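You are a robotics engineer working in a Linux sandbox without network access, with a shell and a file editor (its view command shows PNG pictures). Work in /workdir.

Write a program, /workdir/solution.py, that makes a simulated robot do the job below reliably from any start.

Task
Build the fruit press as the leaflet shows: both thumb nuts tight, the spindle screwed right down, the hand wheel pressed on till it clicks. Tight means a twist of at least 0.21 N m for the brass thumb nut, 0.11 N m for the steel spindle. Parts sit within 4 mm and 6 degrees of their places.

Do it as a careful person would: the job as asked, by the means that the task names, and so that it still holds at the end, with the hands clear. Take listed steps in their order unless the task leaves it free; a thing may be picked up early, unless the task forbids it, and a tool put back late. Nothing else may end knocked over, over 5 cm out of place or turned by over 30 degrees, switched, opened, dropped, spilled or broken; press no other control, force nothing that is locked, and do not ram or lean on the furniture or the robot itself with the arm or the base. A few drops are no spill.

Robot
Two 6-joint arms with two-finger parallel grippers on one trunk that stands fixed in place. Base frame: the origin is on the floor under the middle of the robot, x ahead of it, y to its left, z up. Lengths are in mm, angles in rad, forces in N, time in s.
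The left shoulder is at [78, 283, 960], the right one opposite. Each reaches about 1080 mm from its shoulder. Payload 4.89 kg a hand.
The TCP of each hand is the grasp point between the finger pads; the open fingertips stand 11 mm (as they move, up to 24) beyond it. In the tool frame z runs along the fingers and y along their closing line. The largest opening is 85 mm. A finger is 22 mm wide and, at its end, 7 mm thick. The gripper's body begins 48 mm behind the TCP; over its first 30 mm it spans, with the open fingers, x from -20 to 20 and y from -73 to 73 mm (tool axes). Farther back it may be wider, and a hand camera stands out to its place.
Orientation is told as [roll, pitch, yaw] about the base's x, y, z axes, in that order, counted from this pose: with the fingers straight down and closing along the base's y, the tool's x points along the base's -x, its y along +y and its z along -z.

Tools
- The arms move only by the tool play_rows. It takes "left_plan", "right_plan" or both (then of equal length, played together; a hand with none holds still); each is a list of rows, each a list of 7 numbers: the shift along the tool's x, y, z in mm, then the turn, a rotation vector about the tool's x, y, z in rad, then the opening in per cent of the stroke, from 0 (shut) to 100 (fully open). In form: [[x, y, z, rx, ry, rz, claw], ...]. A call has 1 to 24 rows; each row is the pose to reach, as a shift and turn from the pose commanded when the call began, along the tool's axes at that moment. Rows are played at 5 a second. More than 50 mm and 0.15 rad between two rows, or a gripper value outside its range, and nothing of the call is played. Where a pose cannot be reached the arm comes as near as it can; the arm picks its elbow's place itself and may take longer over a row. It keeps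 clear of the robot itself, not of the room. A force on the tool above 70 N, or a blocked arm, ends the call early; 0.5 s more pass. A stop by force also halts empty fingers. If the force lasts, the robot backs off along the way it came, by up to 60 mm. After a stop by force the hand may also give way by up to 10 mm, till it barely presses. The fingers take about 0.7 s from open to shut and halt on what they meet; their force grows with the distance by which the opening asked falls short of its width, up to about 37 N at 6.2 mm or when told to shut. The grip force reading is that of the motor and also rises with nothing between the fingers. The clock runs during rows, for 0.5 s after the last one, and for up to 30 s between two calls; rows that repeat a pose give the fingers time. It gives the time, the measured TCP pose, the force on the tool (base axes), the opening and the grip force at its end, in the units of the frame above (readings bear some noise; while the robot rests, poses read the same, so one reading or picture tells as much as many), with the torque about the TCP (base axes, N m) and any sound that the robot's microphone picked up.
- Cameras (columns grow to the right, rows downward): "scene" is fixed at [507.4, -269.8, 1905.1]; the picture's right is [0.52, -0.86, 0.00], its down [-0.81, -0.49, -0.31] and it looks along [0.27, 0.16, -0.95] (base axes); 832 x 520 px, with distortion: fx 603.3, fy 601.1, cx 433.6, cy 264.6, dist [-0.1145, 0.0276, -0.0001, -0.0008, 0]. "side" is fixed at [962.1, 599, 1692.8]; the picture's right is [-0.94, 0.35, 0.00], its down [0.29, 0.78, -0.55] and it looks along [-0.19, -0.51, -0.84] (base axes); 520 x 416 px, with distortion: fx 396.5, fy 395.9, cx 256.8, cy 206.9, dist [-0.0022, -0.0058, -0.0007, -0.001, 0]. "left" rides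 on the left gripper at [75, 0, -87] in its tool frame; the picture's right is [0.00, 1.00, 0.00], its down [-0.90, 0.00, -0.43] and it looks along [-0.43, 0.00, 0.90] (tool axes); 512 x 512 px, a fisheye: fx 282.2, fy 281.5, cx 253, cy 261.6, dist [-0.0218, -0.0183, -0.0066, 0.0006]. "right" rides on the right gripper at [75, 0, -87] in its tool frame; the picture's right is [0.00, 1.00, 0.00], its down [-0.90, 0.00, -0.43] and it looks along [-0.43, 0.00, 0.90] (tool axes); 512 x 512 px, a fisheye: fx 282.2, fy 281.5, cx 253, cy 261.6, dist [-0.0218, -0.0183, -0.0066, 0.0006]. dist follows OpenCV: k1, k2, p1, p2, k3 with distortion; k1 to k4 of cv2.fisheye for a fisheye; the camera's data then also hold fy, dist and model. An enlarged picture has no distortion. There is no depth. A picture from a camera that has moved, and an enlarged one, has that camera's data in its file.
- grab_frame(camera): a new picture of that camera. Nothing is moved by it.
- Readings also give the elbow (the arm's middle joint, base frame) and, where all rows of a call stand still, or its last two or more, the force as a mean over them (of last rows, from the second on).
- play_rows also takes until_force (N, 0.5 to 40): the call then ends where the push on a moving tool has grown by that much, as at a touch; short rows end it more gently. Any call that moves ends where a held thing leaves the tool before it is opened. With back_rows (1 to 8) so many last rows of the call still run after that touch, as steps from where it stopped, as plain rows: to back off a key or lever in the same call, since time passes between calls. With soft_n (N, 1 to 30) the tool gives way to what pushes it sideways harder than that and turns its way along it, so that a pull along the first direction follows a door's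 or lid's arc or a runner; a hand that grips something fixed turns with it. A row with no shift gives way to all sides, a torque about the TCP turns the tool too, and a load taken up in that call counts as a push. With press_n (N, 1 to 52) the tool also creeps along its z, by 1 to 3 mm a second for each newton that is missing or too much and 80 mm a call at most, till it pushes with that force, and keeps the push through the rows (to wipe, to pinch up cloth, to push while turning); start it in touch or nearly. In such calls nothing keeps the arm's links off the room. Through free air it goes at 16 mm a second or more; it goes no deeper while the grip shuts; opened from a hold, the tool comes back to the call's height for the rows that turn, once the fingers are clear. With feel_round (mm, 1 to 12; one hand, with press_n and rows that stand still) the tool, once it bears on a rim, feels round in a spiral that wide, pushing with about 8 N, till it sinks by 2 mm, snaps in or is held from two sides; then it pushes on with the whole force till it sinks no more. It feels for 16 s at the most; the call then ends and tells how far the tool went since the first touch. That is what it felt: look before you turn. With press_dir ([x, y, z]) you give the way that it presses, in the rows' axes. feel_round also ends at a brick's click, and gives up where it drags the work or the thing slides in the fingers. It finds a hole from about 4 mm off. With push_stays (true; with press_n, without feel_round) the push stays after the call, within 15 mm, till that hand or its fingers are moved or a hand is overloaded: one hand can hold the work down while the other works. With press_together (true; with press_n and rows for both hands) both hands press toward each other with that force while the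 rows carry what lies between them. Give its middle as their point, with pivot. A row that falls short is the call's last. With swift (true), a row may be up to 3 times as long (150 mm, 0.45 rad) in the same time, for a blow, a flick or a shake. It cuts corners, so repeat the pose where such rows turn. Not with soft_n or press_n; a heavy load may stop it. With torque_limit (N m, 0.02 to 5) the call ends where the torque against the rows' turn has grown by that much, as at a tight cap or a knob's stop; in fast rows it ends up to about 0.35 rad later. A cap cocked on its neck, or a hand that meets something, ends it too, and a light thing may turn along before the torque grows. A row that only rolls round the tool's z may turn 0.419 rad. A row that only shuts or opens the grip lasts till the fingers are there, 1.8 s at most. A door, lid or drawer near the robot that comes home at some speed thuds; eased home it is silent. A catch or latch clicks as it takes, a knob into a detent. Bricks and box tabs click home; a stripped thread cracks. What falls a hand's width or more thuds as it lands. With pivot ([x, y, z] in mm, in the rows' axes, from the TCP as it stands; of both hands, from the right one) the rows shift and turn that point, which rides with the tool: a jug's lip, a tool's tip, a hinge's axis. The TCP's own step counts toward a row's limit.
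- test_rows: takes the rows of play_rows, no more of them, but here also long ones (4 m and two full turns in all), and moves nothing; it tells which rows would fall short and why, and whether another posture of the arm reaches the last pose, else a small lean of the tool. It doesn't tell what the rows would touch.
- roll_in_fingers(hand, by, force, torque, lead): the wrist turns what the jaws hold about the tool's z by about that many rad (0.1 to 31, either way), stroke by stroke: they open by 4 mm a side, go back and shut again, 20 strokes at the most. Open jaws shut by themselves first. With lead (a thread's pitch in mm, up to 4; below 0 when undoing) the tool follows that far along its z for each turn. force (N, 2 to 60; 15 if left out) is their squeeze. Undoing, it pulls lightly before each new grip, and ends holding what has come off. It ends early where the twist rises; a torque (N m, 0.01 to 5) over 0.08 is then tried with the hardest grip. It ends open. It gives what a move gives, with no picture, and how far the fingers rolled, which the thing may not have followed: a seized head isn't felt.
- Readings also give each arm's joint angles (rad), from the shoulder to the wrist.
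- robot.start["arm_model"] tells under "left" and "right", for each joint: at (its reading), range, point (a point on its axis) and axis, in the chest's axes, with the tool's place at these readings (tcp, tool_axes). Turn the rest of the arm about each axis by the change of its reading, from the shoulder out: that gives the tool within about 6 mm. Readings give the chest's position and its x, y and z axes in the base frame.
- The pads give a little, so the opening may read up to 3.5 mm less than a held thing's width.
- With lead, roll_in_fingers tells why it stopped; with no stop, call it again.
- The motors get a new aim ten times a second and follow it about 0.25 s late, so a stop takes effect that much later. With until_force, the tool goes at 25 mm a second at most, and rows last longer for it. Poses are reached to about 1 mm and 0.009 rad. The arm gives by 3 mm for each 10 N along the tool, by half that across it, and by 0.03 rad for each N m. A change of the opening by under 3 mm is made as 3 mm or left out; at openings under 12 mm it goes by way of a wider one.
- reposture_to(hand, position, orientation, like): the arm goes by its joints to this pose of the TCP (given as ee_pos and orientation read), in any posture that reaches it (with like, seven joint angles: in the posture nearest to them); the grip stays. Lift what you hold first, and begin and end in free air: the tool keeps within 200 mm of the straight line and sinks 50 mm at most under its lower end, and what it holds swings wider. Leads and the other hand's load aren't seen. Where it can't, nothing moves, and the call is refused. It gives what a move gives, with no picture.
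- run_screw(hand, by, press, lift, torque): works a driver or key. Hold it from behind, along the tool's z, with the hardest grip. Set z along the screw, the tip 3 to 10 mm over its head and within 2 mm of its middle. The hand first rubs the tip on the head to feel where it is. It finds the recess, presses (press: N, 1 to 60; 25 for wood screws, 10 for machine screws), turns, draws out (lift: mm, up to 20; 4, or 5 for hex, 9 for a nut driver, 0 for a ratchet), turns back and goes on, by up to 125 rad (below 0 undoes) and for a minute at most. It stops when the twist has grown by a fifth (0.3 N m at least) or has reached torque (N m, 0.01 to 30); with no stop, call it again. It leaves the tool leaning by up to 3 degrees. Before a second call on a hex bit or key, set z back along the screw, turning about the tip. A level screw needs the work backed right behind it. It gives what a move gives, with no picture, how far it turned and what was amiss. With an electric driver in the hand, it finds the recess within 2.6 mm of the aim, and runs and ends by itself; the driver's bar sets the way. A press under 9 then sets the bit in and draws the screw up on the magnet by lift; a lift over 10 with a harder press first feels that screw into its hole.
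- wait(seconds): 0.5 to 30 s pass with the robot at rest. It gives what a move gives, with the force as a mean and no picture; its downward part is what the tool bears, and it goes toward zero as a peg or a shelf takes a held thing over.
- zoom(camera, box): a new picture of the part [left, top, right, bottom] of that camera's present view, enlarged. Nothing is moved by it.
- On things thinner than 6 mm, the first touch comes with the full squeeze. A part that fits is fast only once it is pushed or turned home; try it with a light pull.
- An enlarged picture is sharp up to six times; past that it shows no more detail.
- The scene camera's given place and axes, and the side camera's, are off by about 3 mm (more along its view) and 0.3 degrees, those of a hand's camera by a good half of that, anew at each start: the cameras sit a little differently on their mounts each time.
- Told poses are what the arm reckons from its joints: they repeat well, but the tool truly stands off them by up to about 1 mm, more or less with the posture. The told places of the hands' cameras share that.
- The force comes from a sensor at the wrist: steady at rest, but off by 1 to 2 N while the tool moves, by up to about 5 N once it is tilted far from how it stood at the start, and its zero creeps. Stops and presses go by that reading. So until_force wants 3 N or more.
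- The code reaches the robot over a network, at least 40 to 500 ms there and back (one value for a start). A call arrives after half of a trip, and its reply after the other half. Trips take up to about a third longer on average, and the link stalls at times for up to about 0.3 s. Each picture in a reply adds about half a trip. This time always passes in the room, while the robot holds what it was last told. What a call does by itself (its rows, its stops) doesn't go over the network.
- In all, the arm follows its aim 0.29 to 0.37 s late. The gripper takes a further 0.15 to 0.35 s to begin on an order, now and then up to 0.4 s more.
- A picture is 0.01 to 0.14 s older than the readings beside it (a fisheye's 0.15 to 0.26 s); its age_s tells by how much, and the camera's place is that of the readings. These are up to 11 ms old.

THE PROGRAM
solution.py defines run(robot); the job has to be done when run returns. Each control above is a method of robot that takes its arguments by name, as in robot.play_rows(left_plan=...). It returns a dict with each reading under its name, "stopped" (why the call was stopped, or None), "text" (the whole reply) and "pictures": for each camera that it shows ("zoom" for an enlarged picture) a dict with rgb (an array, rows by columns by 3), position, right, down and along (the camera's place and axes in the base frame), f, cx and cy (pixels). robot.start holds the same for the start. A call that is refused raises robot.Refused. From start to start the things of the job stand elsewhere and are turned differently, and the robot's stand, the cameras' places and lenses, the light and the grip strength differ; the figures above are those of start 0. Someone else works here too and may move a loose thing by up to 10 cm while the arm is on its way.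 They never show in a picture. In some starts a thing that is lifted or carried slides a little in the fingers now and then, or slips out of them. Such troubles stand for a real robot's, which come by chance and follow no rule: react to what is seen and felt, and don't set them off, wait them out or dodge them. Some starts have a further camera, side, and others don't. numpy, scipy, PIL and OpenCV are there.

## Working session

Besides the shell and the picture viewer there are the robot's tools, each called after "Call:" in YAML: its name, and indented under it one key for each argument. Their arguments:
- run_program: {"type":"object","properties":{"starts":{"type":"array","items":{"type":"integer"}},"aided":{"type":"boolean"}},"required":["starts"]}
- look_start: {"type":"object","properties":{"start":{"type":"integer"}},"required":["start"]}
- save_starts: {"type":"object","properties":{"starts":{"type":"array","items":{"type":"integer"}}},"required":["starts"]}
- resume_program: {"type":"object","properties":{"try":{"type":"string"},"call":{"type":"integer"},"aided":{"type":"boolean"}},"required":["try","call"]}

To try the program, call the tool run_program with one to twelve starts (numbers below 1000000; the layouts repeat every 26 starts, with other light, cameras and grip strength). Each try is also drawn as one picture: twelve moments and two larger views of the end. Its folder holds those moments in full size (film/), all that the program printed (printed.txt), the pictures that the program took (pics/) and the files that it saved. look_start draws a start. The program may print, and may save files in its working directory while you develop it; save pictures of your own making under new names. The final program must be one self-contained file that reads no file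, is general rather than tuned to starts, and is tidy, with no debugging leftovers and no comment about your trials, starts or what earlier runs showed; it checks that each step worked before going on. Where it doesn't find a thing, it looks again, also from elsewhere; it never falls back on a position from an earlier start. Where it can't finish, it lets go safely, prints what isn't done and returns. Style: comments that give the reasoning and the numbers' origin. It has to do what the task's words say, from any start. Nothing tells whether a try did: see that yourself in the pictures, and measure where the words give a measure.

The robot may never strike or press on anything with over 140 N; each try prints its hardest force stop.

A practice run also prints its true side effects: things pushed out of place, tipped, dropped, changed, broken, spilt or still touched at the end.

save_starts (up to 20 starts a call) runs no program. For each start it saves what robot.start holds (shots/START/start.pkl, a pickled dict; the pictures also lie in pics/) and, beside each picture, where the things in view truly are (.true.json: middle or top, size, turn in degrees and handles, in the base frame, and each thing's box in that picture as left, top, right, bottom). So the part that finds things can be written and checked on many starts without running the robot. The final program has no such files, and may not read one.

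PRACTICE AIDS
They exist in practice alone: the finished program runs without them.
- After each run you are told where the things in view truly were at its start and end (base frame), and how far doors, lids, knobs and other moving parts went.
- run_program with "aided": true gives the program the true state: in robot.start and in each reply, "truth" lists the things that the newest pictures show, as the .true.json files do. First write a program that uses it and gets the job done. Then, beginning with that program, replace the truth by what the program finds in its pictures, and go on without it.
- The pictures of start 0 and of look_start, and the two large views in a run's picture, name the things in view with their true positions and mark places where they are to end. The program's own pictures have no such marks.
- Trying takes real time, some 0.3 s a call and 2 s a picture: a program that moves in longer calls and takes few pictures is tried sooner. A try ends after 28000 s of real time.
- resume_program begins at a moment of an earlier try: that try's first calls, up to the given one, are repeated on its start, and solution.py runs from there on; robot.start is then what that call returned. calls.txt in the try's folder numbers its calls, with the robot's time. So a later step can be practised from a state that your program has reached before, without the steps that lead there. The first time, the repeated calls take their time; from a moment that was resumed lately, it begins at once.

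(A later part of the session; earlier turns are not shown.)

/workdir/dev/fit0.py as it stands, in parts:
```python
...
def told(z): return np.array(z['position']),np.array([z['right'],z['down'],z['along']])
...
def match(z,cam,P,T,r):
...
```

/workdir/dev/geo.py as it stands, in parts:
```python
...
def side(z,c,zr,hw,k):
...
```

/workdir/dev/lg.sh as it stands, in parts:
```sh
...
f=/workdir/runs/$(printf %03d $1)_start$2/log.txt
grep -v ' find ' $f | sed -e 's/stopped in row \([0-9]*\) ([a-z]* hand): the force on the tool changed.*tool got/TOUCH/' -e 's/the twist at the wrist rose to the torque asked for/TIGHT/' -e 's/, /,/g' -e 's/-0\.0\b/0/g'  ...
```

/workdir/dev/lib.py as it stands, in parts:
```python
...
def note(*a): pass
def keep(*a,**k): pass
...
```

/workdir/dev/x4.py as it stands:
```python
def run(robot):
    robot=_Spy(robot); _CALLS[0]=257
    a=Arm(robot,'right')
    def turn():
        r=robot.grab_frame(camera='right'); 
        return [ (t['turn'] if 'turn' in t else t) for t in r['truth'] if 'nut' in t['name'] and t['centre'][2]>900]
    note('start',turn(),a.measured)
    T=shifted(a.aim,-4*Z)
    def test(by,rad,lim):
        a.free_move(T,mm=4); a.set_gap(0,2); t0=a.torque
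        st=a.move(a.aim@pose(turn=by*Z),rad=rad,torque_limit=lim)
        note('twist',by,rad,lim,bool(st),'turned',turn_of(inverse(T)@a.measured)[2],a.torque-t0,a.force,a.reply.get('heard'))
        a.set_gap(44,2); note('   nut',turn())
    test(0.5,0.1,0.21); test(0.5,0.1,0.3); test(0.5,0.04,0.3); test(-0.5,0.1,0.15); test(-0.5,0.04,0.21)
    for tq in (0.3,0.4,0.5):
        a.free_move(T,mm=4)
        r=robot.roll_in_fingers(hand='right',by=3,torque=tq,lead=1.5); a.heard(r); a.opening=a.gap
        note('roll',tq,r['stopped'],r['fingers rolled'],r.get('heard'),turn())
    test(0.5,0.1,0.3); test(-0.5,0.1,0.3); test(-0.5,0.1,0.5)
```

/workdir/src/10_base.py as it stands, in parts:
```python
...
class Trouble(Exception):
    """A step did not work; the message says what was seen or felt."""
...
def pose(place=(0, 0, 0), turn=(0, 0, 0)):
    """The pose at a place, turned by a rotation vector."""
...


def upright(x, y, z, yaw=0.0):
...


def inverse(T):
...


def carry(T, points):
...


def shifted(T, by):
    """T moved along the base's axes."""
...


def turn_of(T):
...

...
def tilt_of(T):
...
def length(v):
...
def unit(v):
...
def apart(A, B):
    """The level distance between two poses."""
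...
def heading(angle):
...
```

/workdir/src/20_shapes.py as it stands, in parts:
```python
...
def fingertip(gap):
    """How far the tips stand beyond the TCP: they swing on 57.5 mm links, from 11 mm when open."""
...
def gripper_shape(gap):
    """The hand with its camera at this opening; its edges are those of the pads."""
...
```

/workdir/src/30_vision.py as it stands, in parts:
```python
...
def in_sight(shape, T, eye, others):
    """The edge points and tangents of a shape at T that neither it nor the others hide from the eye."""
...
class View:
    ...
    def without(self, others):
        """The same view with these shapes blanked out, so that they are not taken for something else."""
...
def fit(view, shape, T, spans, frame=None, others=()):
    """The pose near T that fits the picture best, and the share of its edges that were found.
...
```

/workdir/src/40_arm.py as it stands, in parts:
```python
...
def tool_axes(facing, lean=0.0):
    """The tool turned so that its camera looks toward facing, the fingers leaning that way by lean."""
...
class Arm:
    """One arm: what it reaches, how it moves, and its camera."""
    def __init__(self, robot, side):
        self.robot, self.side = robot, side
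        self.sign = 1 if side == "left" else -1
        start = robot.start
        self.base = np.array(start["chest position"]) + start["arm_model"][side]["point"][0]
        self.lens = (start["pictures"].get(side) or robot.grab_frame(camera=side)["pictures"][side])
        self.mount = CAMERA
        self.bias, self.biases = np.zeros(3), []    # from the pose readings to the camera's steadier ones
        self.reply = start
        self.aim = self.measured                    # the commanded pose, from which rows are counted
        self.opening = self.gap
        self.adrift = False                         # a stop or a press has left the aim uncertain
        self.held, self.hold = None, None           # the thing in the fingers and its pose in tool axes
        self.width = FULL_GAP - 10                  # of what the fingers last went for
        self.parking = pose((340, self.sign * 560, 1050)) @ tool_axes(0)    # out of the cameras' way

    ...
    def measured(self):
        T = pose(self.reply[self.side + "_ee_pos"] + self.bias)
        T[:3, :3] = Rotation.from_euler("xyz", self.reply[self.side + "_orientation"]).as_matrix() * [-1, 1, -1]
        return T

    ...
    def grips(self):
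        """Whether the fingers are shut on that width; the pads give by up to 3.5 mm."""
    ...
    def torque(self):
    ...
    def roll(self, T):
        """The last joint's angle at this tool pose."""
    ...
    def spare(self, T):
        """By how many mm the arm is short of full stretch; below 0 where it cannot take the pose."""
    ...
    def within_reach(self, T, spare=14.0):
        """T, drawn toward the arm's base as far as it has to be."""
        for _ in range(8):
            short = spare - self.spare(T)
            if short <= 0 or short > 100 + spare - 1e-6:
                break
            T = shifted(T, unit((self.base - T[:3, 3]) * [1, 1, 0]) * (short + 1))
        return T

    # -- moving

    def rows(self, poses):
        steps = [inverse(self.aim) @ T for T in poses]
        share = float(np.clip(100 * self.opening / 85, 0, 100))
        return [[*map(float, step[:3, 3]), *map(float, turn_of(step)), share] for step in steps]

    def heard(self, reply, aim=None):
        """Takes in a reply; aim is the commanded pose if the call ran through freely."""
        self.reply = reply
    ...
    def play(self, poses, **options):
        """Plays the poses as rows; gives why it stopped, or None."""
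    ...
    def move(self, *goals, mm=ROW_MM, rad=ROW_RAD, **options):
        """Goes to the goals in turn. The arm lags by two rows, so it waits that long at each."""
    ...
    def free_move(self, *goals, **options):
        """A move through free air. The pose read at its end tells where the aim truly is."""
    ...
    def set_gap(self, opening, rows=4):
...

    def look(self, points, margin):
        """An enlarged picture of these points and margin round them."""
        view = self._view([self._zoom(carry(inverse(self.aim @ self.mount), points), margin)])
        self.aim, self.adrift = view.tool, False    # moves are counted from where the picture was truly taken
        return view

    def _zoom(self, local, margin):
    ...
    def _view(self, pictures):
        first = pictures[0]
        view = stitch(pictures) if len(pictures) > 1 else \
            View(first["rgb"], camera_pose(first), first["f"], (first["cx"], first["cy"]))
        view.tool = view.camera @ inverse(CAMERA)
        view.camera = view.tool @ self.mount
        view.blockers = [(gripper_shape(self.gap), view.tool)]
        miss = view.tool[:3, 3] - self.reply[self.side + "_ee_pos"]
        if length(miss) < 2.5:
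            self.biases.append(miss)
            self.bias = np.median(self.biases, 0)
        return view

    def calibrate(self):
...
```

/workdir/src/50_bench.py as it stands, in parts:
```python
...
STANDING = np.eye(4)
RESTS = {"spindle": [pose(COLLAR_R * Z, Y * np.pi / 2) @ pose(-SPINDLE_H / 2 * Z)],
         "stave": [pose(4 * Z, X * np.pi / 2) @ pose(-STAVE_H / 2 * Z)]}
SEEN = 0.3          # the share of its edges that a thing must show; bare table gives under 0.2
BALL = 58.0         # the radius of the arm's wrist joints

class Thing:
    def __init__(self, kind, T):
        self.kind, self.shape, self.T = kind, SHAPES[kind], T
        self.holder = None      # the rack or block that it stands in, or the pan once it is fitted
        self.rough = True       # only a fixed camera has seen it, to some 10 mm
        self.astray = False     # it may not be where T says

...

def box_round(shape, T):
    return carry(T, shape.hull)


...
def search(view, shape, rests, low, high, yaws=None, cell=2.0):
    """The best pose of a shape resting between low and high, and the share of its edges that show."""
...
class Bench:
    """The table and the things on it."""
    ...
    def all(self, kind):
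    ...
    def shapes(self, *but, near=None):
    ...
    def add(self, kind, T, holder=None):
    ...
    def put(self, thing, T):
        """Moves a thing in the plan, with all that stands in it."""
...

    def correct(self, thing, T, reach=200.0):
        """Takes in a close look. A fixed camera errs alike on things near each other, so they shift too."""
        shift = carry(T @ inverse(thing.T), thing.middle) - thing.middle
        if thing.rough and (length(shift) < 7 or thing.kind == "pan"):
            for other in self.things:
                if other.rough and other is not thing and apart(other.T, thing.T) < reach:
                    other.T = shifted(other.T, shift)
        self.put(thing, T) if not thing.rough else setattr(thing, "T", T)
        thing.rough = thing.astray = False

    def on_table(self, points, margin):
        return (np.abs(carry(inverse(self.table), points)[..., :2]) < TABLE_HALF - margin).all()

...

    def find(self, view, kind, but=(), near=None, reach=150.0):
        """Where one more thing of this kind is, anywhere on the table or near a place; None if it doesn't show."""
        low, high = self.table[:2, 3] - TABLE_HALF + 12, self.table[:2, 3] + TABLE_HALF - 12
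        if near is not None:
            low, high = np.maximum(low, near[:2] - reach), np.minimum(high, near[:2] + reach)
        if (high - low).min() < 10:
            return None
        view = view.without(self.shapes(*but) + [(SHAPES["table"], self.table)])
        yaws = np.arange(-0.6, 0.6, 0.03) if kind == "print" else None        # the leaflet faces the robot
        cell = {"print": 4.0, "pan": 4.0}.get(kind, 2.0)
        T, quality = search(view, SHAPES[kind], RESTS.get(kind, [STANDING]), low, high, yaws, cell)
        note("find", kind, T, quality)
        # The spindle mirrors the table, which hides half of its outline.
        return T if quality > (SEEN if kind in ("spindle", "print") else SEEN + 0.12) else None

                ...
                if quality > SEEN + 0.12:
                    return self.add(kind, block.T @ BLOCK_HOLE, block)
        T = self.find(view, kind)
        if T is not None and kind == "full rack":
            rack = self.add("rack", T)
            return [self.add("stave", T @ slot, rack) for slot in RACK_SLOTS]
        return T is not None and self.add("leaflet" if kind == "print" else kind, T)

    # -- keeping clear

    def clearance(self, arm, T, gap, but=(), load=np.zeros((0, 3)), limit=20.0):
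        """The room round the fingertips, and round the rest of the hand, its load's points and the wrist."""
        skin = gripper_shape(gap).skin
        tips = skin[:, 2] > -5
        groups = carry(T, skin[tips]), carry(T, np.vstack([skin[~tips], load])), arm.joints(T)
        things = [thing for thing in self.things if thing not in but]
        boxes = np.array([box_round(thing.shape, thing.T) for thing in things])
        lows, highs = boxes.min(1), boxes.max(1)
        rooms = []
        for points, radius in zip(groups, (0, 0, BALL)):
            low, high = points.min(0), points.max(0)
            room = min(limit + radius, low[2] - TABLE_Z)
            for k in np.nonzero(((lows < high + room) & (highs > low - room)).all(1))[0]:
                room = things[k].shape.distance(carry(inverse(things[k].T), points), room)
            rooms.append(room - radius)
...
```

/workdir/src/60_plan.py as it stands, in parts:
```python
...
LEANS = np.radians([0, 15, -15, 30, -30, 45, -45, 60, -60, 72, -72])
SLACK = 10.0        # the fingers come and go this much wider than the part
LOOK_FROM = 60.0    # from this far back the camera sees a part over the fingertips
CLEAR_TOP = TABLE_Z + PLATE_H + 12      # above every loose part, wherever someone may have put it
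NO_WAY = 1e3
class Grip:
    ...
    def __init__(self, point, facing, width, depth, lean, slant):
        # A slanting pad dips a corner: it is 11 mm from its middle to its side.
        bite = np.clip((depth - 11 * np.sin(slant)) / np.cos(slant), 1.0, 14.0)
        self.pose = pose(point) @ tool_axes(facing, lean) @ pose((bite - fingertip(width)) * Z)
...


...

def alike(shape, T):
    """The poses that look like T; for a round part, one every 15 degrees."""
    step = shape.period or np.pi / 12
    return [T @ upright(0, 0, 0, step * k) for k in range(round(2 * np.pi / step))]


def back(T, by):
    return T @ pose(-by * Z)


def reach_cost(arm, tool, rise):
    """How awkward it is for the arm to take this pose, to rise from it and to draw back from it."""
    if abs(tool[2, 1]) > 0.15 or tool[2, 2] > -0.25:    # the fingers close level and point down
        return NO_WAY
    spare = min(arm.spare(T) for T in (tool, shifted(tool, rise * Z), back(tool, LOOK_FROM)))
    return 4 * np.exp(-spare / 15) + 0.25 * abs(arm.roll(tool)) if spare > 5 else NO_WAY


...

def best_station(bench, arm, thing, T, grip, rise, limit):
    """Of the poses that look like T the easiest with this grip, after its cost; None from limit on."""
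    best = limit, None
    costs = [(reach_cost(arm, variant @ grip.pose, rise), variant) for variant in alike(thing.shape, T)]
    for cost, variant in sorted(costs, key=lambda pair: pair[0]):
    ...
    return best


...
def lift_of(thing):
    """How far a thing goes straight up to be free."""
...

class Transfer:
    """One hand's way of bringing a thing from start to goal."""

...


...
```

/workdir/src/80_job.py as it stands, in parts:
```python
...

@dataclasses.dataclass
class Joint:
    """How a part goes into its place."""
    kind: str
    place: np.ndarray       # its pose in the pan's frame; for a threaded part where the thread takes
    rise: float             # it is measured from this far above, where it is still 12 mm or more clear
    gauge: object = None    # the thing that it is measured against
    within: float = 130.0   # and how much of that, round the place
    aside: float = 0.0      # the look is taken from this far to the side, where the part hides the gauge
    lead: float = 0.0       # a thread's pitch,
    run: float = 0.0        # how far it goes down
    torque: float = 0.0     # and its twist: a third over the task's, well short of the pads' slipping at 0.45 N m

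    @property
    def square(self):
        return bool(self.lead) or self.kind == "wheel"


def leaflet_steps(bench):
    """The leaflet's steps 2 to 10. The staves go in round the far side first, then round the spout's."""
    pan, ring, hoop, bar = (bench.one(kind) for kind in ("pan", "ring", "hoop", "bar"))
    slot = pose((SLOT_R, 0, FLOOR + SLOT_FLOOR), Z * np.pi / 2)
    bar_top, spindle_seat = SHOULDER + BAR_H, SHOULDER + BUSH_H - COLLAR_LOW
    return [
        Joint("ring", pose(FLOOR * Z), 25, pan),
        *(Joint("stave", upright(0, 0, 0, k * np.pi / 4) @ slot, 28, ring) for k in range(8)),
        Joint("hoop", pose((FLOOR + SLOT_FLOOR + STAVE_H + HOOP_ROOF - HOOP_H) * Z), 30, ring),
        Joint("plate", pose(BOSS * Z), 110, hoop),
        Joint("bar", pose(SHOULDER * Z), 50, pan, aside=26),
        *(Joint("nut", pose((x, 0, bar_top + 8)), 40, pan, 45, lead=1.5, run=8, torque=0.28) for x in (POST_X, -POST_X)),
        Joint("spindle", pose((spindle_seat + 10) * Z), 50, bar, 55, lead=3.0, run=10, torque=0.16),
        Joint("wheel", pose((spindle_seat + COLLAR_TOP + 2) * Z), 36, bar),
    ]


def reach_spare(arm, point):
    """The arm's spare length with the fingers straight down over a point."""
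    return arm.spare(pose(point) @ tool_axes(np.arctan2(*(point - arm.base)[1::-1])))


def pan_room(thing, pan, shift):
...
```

```bash
cd /workdir && cp -r src src_v1 && python3 - <<'E'
def sub(p,*pairs):
    s=open(p).read()
    for a,b in pairs:
        assert s.count(a)==1,(p,a,s.count(a))
        s=s.replace(a,b)
    open(p,'w').write(s)
def between(p,a,b,new):
    s=open(p).read(); i=s.index(a); j=s.index(b,i) if b else len(s)
    open(p,'w').write(s[:i]+new+s[j:])

# ---- vision
open('src/30_vision.py','a').write('''

def refit(view, shape, T, snug, loose, frame, others):
    """As fit, within the snug spans; a pose within the loose ones is believed only if it fits clearly better."""
    near = fit(view, shape, T, snug, frame, others)
    far = fit(view, shape, near[0], loose, frame, others)[0]
    far = fit(view, shape, far, snug, frame, others)
    return far if far[1] > near[1] + 0.05 else near
''')

# ---- arm
sub('src/40_arm.py',
('''        self.reply = start
''','''        self.sag = 0.0                              # how much lower the tool truly is than it is told
        self.reply = start
'''),
('''"_ee_pos"] + self.bias)''','''"_ee_pos"] + self.bias - self.sag * Z)'''),
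('''    def look(self, points, margin):
        """An enlarged picture of these points and margin round them."""
        view = self._view([self._zoom(carry(inverse(self.aim @ self.mount), points), margin)])
''','''    def look(self, groups, margin):
        """A view made of one enlarged picture for each group of points, with a margin round them."""
        view = self._view([self._zoom(carry(inverse(self.aim @ self.mount), points), margin) for points in groups])
'''),
('''        view.tool = view.camera @ inverse(CAMERA)
        view.camera = view.tool @ self.mount
        view.blockers = [(gripper_shape(self.gap), view.tool)]
        miss = view.tool[:3, 3] - self.reply[self.side + "_ee_pos"]
        if length(miss) < 2.5:
            self.biases.append(miss)
            self.bias = np.median(self.biases, 0)
        return view
''','''        told = view.camera @ inverse(CAMERA)
        view.tool = shifted(told, -self.sag * Z)
        view.camera = view.tool @ self.mount
        view.blockers = [(gripper_shape(self.gap), view.tool)]
        miss = told[:3, 3] - self.reply[self.side + "_ee_pos"]
        if length(miss) < 2.5:
            self.biases.append(miss)
            self.bias = np.median(self.biases, 0)
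        return view

    def level(self, excess):
        """Takes in that a thing of known height showed this much too high: the arm is lower than it was thought."""
        excess = np.clip(self.sag + excess, -3, 3) - self.sag
        self.sag += excess
        self.aim = shifted(self.aim, -excess * Z)
'''),
('''    # -- moving
''','''    def farthest(self, T, way, most):
        """T shifted along a way by as much as the arm reaches, up to most."""
        steps = (shifted(T, by * way) for by in np.linspace(most, 0, int(most / 5) + 2))
        return next((step for step in steps if self.spare(step) > 5), T)

    # -- moving
'''))

# ---- bench
sub('src/50_bench.py',
('''         "stave": [pose(4 * Z, X * np.pi / 2) @ pose(-STAVE_H / 2 * Z)]}''',
'''         "stave": [pose(half * Z, axis * np.pi / 2) @ pose(-STAVE_H / 2 * Z) for half, axis in ((4, X), (15, Y))]}'''),
('''        self.rough = True       # only a fixed camera has seen it, to some 10 mm
''',''),
('''import_nothing''','') if False else ('''def box_round(shape, T):
    return carry(T, shape.hull)
''','''def alike(shape, T):
    """The poses that look like T; for a round part, one every 15 degrees. A stave's ends are alike too."""
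    step = shape.period or np.pi / 12
    ends = [T, T @ pose(STAVE_H * Z, X * np.pi)] if shape is SHAPES["stave"] else [T]
    return [end @ upright(0, 0, 0, step * k) for end in ends for k in range(round(2 * np.pi / step))]
'''),
('''        boxes = np.array([box_round(thing.shape, thing.T) for thing in things])
''','''        boxes = np.reshape([carry(thing.T, thing.shape.hull) for thing in things], (-1, 8, 3))
'''))
between('src/50_bench.py','    def correct(self','    def on_table','''    def holes(self, thing):
        """The free holes that a thing could stand in, each with its rack or block."""
        holder, places = {"stave": ("rack", RACK_SLOTS), "spindle": ("block", [BLOCK_HOLE])}.get(thing.kind, (None, []))
        taken = [other.T for other in self.all(thing.kind) if other is not thing and other.holder]
        return [(stand.T @ place, stand) for stand in self.all(holder) for place in places
                if all(apart(stand.T @ place, T) > 10 for T in taken)]

''')
between('src/50_bench.py','    def find(self','    # -- keeping clear','''    def find(self, view, kind, but=()):
        """The likeliest pose of one more thing of this kind on the table, and the share of its edges that show."""
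        low, high = self.table[:2, 3] - TABLE_HALF + 12, self.table[:2, 3] + TABLE_HALF - 12
        if view.tool is not None:       # a hand's view covers only what is below it
            low, high = np.maximum(low, view.eye[:2] - 300), np.minimum(high, view.eye[:2] + 380)
        view = view.without(self.shapes(*but) + view.blockers + [(SHAPES["table"], self.table)])
        yaws = np.arange(-0.6, 0.6, 0.03) if kind == "print" else None        # the leaflet faces the robot
        cell = {"print": 4.0, "pan": 4.0}.get(kind, 2.0)
        T, quality = search(view, SHAPES[kind], RESTS.get(kind, [STANDING]), low, high, yaws, cell)
        note("find", kind, T, quality)
        return T, quality

    def survey(self, views):
        """Finds everything, the large things first; takes further views only while something is missing."""
        missing = ["pan", "full rack", "full rack", "ring", "hoop", "bar", "print", "wheel", "plate", "block",
                   "nut", "nut", "spindle"]
        for view in views:
            if self.table is None:
                # The table stands square before the robot, its front edge within arm's reach.
                T, quality = search(view, SHAPES["table"], [STANDING], (800, -400), (1200, 400), [0], 5.0)
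                if quality < SEEN:
                    continue
                self.table = T
            missing = [kind for kind in missing if not self._enter(view, kind)]
            if not missing:
                return
        if missing != ["print"]:
            raise Trouble("not found on the table: " + ", ".join(missing))

    def _enter(self, view, kind):
        if kind == "spindle":
            for block in self.all("block"):
                T, quality = fit(view, SHAPES[kind], block.T @ BLOCK_HOLE, [3, 3, 0, 0, 0, 0], others=self.shapes())
                note("spindle in block", quality)
                if quality > FOUND:
                    return self.add(kind, block.T @ BLOCK_HOLE, block)
        T, quality = self.find(view, kind)
        if quality < FAINT.get(kind, FOUND):
            return None
        if kind == "full rack":
            rack = self.add("rack", T)
            return [self.add("stave", T @ slot, rack) for slot in RACK_SLOTS]
        return self.add("leaflet" if kind == "print" else kind, T)

    def resurvey(self, views):
        """Finds again whatever is astray or no longer shows in its place, the large things first."""
        lost = None
        for view in views:
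            if lost is None:
                lost = [thing for thing in self.things if thing.astray or not self._stays(view, thing)]
            for thing in sorted(lost, key=lambda thing: -np.ptp(thing.shape.hull, axis=0)[:2].max()):
                if self._relocate(view, thing, lost):
                    lost.remove(thing)
            note("lost", [thing.kind for thing in lost])
            if not lost:
                return
        if any(thing.astray for thing in lost):
            raise Trouble("not found again: " + ", ".join(thing.kind for thing in lost if thing.astray))

    def _match(self, view, thing, T):
        """How well a thing shows near T."""
        middle = carry(T, np.mean(thing.shape.bounds, 0))
        T, quality = fit(view, thing.shape, T, [4, 4, 0, 0, 0, 0.05], pose(middle), self.shapes(thing))
        keep(thing.kind, view, thing.shape, T, self.shapes(thing), quality, thing.T)
        return quality

    def _stays(self, view, thing):
        return thing.kind == "leaflet" or thing.holder or self._match(view, thing, thing.T) > FAINT.get(thing.kind, FOUND)

    def _relocate(self, view, thing, lost):
        """Takes the best match of these: where the thing was, a hole that it could stand in, the open table."""
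        places = [(thing.T, thing.holder), *self.holes(thing)]
        matches = [(self._match(view, thing, T), T, holder) for T, holder in places]
        T, quality = self.find(view, thing.kind, lost + [other for other in self.things if other.holder is thing])
        if T is not None and (apart(T, thing.T) > 3 or not thing.holder):
            # Of the poses that look alike, the one nearest its old one keeps what stands in it in the right holes.
            matches.append((quality, max(alike(thing.shape, T), key=lambda T: (T * thing.T)[:3, :3].sum()), None))
        quality, T, holder = max(matches, key=lambda match: match[0])
        if quality < FAINT.get(thing.kind, FOUND):
            return False
        self.put(thing, T)
        thing.holder, thing.astray = holder, False
        return True

''')
sub('src/50_bench.py',('''SEEN = 0.3          # the share of its edges that a thing must show; bare table gives under 0.2
''','''# The share of its edges that a thing must show. Bare table gives under 0.2, clutter up to 0.4.
SEEN, FOUND = 0.3, 0.42
FAINT = {"spindle": 0.35, "print": SEEN}        # the spindle mirrors the table, which hides half of its outline
'''))

# ---- plan
between('src/60_plan.py','def alike(','def back(','')
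sub('src/60_plan.py',
("np.cos(slant), 1.0, 14.0)","np.cos(slant), -5.0 if depth < 3 else 1.0, 14.0)"),
('''def reach_cost(arm, tool, rise):
    """How awkward it is for the arm to take this pose, to rise from it and to draw back from it."""''',
'''def reach_cost(arm, tool, rise, retreat):
    """How awkward it is for the arm to take this pose, to rise from it and to draw back from it."""'''),
('''    spare = min(arm.spare(T) for T in (tool, shifted(tool, rise * Z), back(tool, LOOK_FROM)))
    return 4 * np.exp(-spare / 15) + 0.25 * abs(arm.roll(tool)) if spare > 5 else NO_WAY
''','''    spare = min(arm.spare(T) for T in (tool, shifted(tool, rise * Z), back(tool, retreat)))
    return 4 * np.exp(-spare / 15) + 0.25 * abs(arm.roll(tool)) if spare > 5 else NO_WAY
'''),
('''def best_station(bench, arm, thing, T, grip, rise, limit):''','''def best_station(bench, arm, thing, T, grip, rise, limit, retreat=LEAVE_BY):'''),
("reach_cost(arm, variant @ grip.pose, rise), variant)","reach_cost(arm, variant @ grip.pose, rise, retreat), variant)"),
('''CLEAR_TOP =''','''LEAVE_BY = 28.0     # and this far back the tips are well clear of it
CLEAR_TOP ='''))
between('src/60_plan.py','class Transfer:',None,'''@dataclasses.dataclass
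class Transfer:
    """One hand's way of bringing a thing from start to goal."""
    arm: Arm
    thing: Thing
    grip: Grip
    start: np.ndarray
    goal: np.ndarray

    def passable(self, bench, rise):
        """Whether there are routes to the thing, with it to the goal, and away from there."""
        arm, grip = self.arm, self.grip
        take, leave = self.start @ grip.pose, self.goal @ grip.pose
        legs = ((shifted(take, lift_of(self.thing) * Z), shifted(leave, rise * Z), grip.width, self.thing, inverse(grip.pose)),
                (arm.parking, back(take, LOOK_FROM), grip.width + SLACK),
                (arm.farthest(leave, -leave[:3, 2], LOOK_FROM), arm.parking, grip.width + SLACK))
        return all(plan_route(bench, arm, *leg) for leg in legs)


def plan_transfer(bench, arms, things, goal, rise, square=False):
    """The easiest Transfer of one of the things to a goal that it comes down on from rise above, or None.

    With square the tool's z must be the part's axis, as it has to be for screwing.
    """
    best, ends, limit = None, {}, 40.0
    for rank, thing in enumerate(things):
        for grip, arm in itertools.product(grips(thing.kind, tilt_of(thing.T) > 1), arms):
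            left = limit - grip.cost - 0.5 * rank       # the first things are preferred
            if left <= 0 or square and grip.lean:
                continue
            if (grip, arm) not in ends:
                ends[grip, arm] = best_station(bench, arm, thing, goal, grip, rise, left)
            leave, end = ends[grip, arm]
            if end is not None:
                take, start = best_station(bench, arm, thing, thing.T, grip, lift_of(thing), left - leave, LOOK_FROM)
                plan = Transfer(arm, thing, grip, start, end)
                if start is not None and plan.passable(bench, rise):
                    best, limit = plan, limit + take + leave - left
    note("cost", limit)
    return best


def plan_route(bench, arm, start, goal, gap, load=None, hold=None):
    """Waypoints to a goal: up, across at the lowest height that is clear, and down; None if there is no way."""
    skin = carry(hold, load.shape.skin) if load else np.zeros((0, 3))
    outline = np.vstack([gripper_shape(gap).skin, skin])

    def room(T):
        return min(bench.clearance(arm, T, gap, [load], skin, 12.0))

    def free(waypoints, need):
        poses = [T for A, B in zip(waypoints, waypoints[1:]) for T in arm.between(A, B, 10.0, 0.07)]
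        return all(arm.spare(T) > 3 for T in poses) and all(room(T) >= need for T in poses[::-1])

    def climb(T, z):
        """Straight up as far as the arm reaches, the rest of the way slanting toward its base."""
        rise = max(0, z - T[2, 3])
        return [T, arm.farthest(T, Z, rise), arm.within_reach(shifted(T, rise * Z), 6.0)]

    needs = [min(3.0, room(T) - 0.5) for T in (start, goal)]
    if apart(start, goal) < 40 and free([start, goal], min(needs)):
        return [goal]
    floor = max(T[2, 3] + CLEAR_TOP - carry(T, outline)[:, 2].min() for T in (start, goal))
    across = np.cross(unit((goal - start)[:3, 3] * [1, 1, 0]), Z)
    for z in np.arange(floor, 1160, 15):
        up, down = climb(start, z), climb(goal, z)[::-1]
        if min(room(up[-1]), room(down[0])) < 11 or not (free(up, needs[0]) and free(down, needs[1])):
            continue
        line = arm.between(up[-1], down[0], 5.0, 0.05)
        detours = [[arm.within_reach(shifted(line[len(line) // 2], side * across))] for side in (0, 80, -80, 160, -160)]
        for via in [[], *detours]:
            if free([up[-1], *via, down[0]], 11.0):
                route = up + via + down
                return [B for A, B in zip(route, route[1:]) if not np.allclose(A, B, atol=0.01)]
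    return None
''')
E
cat > src/70_hands.py <<'E'


# ---------------------------------------------------------------- taking and placing

SURE = 0.38         # the share of its edges that a thing shows at the least from close by
# Where a part that lands on a rim is tried next: the mouths take it from about 1.3 mm off.
PECKS = [radius * heading(angle) for radius, count in ((1.4, 6), (2.8, 8), (4.4, 4))
         for angle in np.arange(count) * 2 * np.pi / count]
WIDE = ("pan", "ring", "hoop", "bar", "wheel", "rack")     # their size in a picture tells their distance


def lean_of(T, goal):
    return np.arccos(np.clip(T[:3, 2] @ goal[:3, 2], -1, 1))


class Hands:
    """Both arms at work on the bench, one at a time."""

    def __init__(self, robot):
        self.robot = robot
        self.arms = [Arm(robot, side) for side in ("left", "right")]
        self.bench = Bench()

    def travel(self, arm, goal):
        """Goes to a goal, the other arm out of the way. It comes down feeling, for things may have been moved."""
        for other in self.arms:
            if other is not arm and apart(other.aim, other.parking) > 5 and goal is not arm.parking:
                self.travel(other, other.parking)
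        route = plan_route(self.bench, arm, arm.aim, goal, max(arm.gap, arm.opening), arm.held, arm.hold)
        if route is None:
            raise Trouble(f"the {arm.side} arm has no clear way")
        if len(route) > 1 and route[-2][2, 3] > goal[2, 3] + 15:
            arm.free_move(*route[:-1])
            arm.free_move(goal, mm=12, until_force=15)
        else:
            arm.free_move(*route)

    # -- looking

    def picture(self, arm, thing, margin, centre=Z, within=np.inf):
        """The hand's picture of a thing, or of its edges within a distance of a centre, and what may hide it."""
        others = self.bench.shapes(thing, near=thing.middle)
        eye = carry(arm.aim, arm.mount[:3, 3])
        points = in_sight(thing.shape, thing.T, eye, others + [(gripper_shape(arm.gap), arm.aim)])[0]
        points = points[length(points - centre) < within]
        return arm.look([points if len(points) > 11 else carry(thing.T, thing.shape.hull)], margin), others

    def sight(self, arm, thing, spans, centre=None, within=np.inf, level=False):
        """A thing's pose as the hand's camera sees it now; spans are along and about the base's axes.

        With level, the thing's known height sets the arm's right: it is told up to 2 mm off, and a
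        slanting look turns that into an error to the side.
        """
        centre = thing.middle if centre is None else centre
        view, others = self.picture(arm, thing, 3 + max(spans), centre, within)
        T, quality = fit(view, thing.shape, thing.T, spans, pose(centre), others)
        if level:
            freed, better = fit(view, thing.shape, T, [3, 3, 3, 0, 0, min(spans[5], 0.02)], pose(centre), others)
            if better > max(0.55, quality - 0.02):
                T, quality = freed, better
        keep(thing.kind, view, thing.shape, T, others, quality, thing.T)
        if quality < min(SURE, FAINT.get(thing.kind, 1) - 0.05):
            thing.astray = True
            raise Trouble(f"the {thing.kind} does not show where it should be")
        if level:
            arm.level(T[2, 3] - thing.T[2, 3])
            T[2, 3] = thing.T[2, 3]
        return T

    def sight_load(self, arm):
        """Measures how the load sits in the fingers; it may have slid or turned between the pads."""
        thing = arm.held
        thing.T = arm.aim @ arm.hold
        view, others = self.picture(arm, thing, 9)
        T, quality = refit(view, thing.shape, arm.aim @ arm.hold, [1.5, 1, 1, 0.015, 0.015, 0.02],
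                           [5, 0, 7, 0, 0.1, 0], arm.aim, others)
        keep(thing.kind, view, thing.shape, T, others, quality, arm.aim @ arm.hold)
        if quality > SEEN:
            thing.T, arm.hold = T, inverse(arm.aim) @ T

    def confirm(self, arm, thing, goal, holder):
        """Checks in a picture that a thing sits at its goal, within the task's 4 mm and 6 degrees."""
        thing.T = goal
        view, others = self.picture(arm, thing, 10)
        turn = 0.03 if thing.shape.period else 0
        # A stave has 5 degrees of play in its slot, but its foot cannot go anywhere.
        snug = [1.5, 1.5, 1.5, 0.09 if thing.kind == "stave" else 0.02, 0.02, turn]
        T, quality = refit(view, thing.shape, goal, snug, [4, 4, 13, 0, 0, 3 * turn], goal, others)
        keep(thing.kind, view, thing.shape, T, others, quality, goal)
        thing.astray = quality < SEEN
        if thing.astray:
            raise Trouble(f"the {thing.kind} does not show in its place")
        thing.T, off = T, length((T - goal)[:3, 3])
        thing.holder = holder if off < 4 and length(turn_of(inverse(goal) @ T)) < 0.1 else None
        if thing.holder is not holder:
            raise Trouble(f"the {thing.kind} sits {off:.1f} mm off its place")

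    # -- taking

    def approach(self, arm, thing, grip):
        """Brings the open fingers round a thing, measuring it on the way."""
        arm.width, arm.opening = grip.width, grip.width + SLACK
        tool = thing.T @ grip.pose
        self.travel(arm, arm.farthest(tool, -tool[:3, 2], LOOK_FROM))
        turn = 0.15 if thing.shape.period or tilt_of(thing.T) > 1 else 0
        on_table = abs(thing.T[2, 3] - TABLE_Z) < 0.1
        thing.T = self.sight(arm, thing, [14, 14, 0, 0, 0, turn], level=on_table and thing.kind in WIDE)
        thing.astray = True             # until the fingers are safely round it
        arm.free_move(back(thing.T @ grip.pose, LEAVE_BY), mm=10, until_force=8)
        arm.free_move(thing.T @ grip.pose, mm=6, until_force=6)

    def take(self, plan):
        arm, thing, grip = plan.arm, plan.thing, plan.grip
        thing.T = plan.start
        self.approach(arm, thing, grip)
        arm.set_gap(0, 2)
        note("gripped", arm.gap, arm.force)
        if not arm.grips:
            raise Trouble(f"the fingers shut to {arm.gap:.0f} mm on the {thing.kind}")
        arm.held, arm.hold = thing, inverse(grip.pose)
        rise, thing.holder, thing.astray = lift_of(thing), None, False
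        arm.free_move(shifted(arm.aim, rise * Z), mm=6)

    # -- placing

    def bring(self, arm, goal, joint):
        """Holds the load over its goal; gives the goal as measured on the joint's gauge from there.

        The same camera sees the load and the gauge, so its own error and the arm's drop out.
        """
        gauge = joint.gauge
        self.travel(arm, shifted(goal, joint.rise * Z) @ inverse(arm.hold) @ pose(joint.aside * Y))
        if not arm.grips:
            raise Trouble(f"the {arm.held.kind} slipped out of the fingers")
        self.sight_load(arm)
        if gauge is None:
            return goal
        turn = 0.06 if gauge.shape.period and joint.within > 60 else 0
        T = self.sight(arm, gauge, [8, 8, 0, 0, 0, turn], goal[:3, 3], joint.within, gauge.kind in ("ring", "rack"))
        change, whole = T @ inverse(gauge.T), gauge.holder or gauge
        self.bench.put(whole, change @ whole.T)
        return change @ goal

    def lower(self, arm, goal, height):
        """Lowers the load from a height over its goal till it bears; gives by how much it stopped short."""
        tool = goal @ inverse(arm.hold)
        arm.free_move(shifted(tool, height * Z), mm=10, until_force=8)
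        arm.move(shifted(tool, -1.5 * Z), mm=2.5, until_force=8)
        short = arm.measured[2, 3] - tool[2, 3]
        note("lowered", arm.reply["stopped"], short, arm.force, arm.gap)
        if not arm.grips:
            raise Trouble(f"the {arm.held.kind} slipped out of the fingers")
        return short

    def insert(self, arm, goal, joint):
        """Sets the load into its goal. If it lands on a rim, measures again and then tries round about."""
        for offsets in ([0 * Z], [0 * Z] + PECKS):
            goal = self.bring(arm, goal, joint)
            height = joint.rise - 6
            for offset in offsets:
                short = self.lower(arm, shifted(goal, goal[:3, :3] @ offset), height)
                if short < 2.5:
                    arm.free_move(arm.measured)     # takes the strain off, which would flick a light part
                    return goal
                height = short + 3
                arm.free_move(shifted(arm.aim, 3 * Z), mm=3)
            arm.free_move(shifted(goal, joint.rise * Z) @ inverse(arm.hold), mm=8)
        raise Trouble(f"the {arm.held.kind} stops {short:.0f} mm short of its place")

    def let_go(self, arm):
        """Opens the fingers and draws them back. A load is astray until it has been seen again."""
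        if arm.held:
            arm.held.T = arm.measured @ arm.hold if arm.grips else upright(*arm.aim[:2, 3], TABLE_Z)
            arm.held.astray, arm.held = True, None
        arm.set_gap(arm.width + SLACK, 2)
        arm.free_move(arm.farthest(arm.aim, -arm.aim[:3, 2], LOOK_FROM), mm=12)

    def straighten(self, stave, goal):
        """Stands a stave upright that leans in its slot: shut fingertips bear on its top and draw it over."""
        best = 40.0, None
        for facing, lean, arm in itertools.product(np.arange(4) * np.pi / 4, LEANS[:5], self.arms):
            tip = pose((-9 * np.sign(lean), 0, -fingertip(0)))          # leaning, the tips touch with an edge
            touch = types.SimpleNamespace(pose=pose(STAVE_H * Z) @ tool_axes(facing, lean) @ tip, width=0)
            cost, end = best_station(self.bench, arm, stave, goal, touch, 12, best[0] - abs(lean))
            if end is not None:
                best = cost + abs(lean), (arm, end @ touch.pose)
        if best[1] is None:
            return
        arm, tool = best[1]
        arm.opening = 0
        self.travel(arm, arm.farthest(tool, -tool[:3, 2], LOOK_FROM))
        self.confirm(arm, stave, goal, stave.holder)
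        over = carry(goal, STAVE_H * Z) - carry(stave.T, STAVE_H * Z) + (stave.T - goal)[:3, 3]
        tool = shifted(tool, carry(stave.T, STAVE_H * Z) - carry(goal, STAVE_H * Z))
        arm.free_move(shifted(tool, 8 * Z), mm=10)
        arm.move(shifted(tool, -3 * Z), mm=1, until_force=3)
        note("touch", arm.reply["stopped"], arm.measured[2, 3] - tool[2, 3], arm.force, over)
        arm.move(shifted(arm.aim, over * [1, 1, 0]), mm=1)
        arm.free_move(shifted(arm.aim, 6 * Z), mm=1.5)
        arm.free_move(arm.farthest(arm.aim, -arm.aim[:3, 2], LOOK_FROM), mm=12)
        self.confirm(arm, stave, goal, stave.holder)

    # -- fastening

    def screw(self, arm, thing, grip, joint, seat):
        """Turns a part, which stands on its thread, until it is down on its seat and takes the torque."""
        arm.held, thing.astray = None, False
        for _ in range(8):
            # 19 rad is what a call gets through in its minute.
            reply = self.robot.roll_in_fingers(hand=arm.side, by=19, torque=joint.torque, lead=joint.lead)
            arm.heard(reply)
            arm.opening, before = arm.gap, thing.T[2, 3]
            thing.T[2, 3] = max(seat, before - joint.lead * reply["fingers rolled"] / (2 * np.pi))
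            # The tool follows the lead only in part, so it is set on the part afresh each time.
            arm.free_move(shifted(thing.T @ grip.pose, 4 * Z))
            thing.T = self.sight(arm, thing, [1.5, 1.5, 4, 0, 0, 0])
            note("screwed", reply["stopped"], reply["fingers rolled"], thing.T[2, 3] - seat, before - thing.T[2, 3])
            if "torque asked" in (reply["stopped"] or "") and thing.T[2, 3] < seat + 1.8:
                return
            arm.free_move(thing.T @ grip.pose, mm=4)
        raise Trouble(f"the {thing.kind} did not come tight")

    def press(self, arm):
        """Pushes the load on till it clicks; push fits need up to 30 N."""
        for force in (36, 48):
            arm.play([arm.aim] * 14, press_n=force)
            note("pressed", arm.measured @ arm.hold, arm.force, arm.reply.get("heard"))
            if any(sound in str(arm.reply.get("heard")) for sound in ("snap", "click")):
                return
        raise Trouble(f"the {arm.held.kind} did not click home")
E
grep -n -i -E "press|snap|wheel" runs/014_start0/log.txt | cut -c1-200 | tail -12
```

```text
44:#325 see 17 wheel 0.73 [708.6, -463.1, 740.0, 0.0, 0.0, -15.0] d [-0.1, -0.0, 0.0, 0.0, 0.0, -0.0]
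46:#332 see 18 wheel 0.70 [789.8, -43.1, 1006.5, -0.1, 0.4, 19.5] d [-0.7, -0.2, 0.3, -0.1, 0.2, -0.0]
49:#336 press 10 None [790.1, -42.6, 954.2, 0.1, -0.3, 19.4] [-1.1, -1.5, 9.0] {'stopped': None, 'clock': 1041.1, 'pictures': {}}
50:#337 press 20 None [790.3, -42.7, 954.0, 0.2, -0.5, 19.4] [-2.1, -2.0, 19.4] {'stopped': None, 'clock': 1043.6, 'pictures': {}}
51:#338 press 30 None [790.1, -43.0, 952.8, 0.1, -0.7, 19.4] [-5.7, -3.8, 28.5] {'stopped': None, 'clock': 1046.2, 'heard': 'snap', 'pictures': {}}
52:#339 press 40 None [790.1, -43.0, 952.6, 0.1, -0.8, 19.4] [-6.8, -4.6, 38.5] {'stopped': None, 'clock': 1048.8, 'pictures': {}}
53:#342 see 20 wheel 0.73 [789.6, -43.3, 953.3, 0.2, 0.7, 19.4] d [-0.5, -0.3, 0.7, -0.2, 1.5, 0.0]
```

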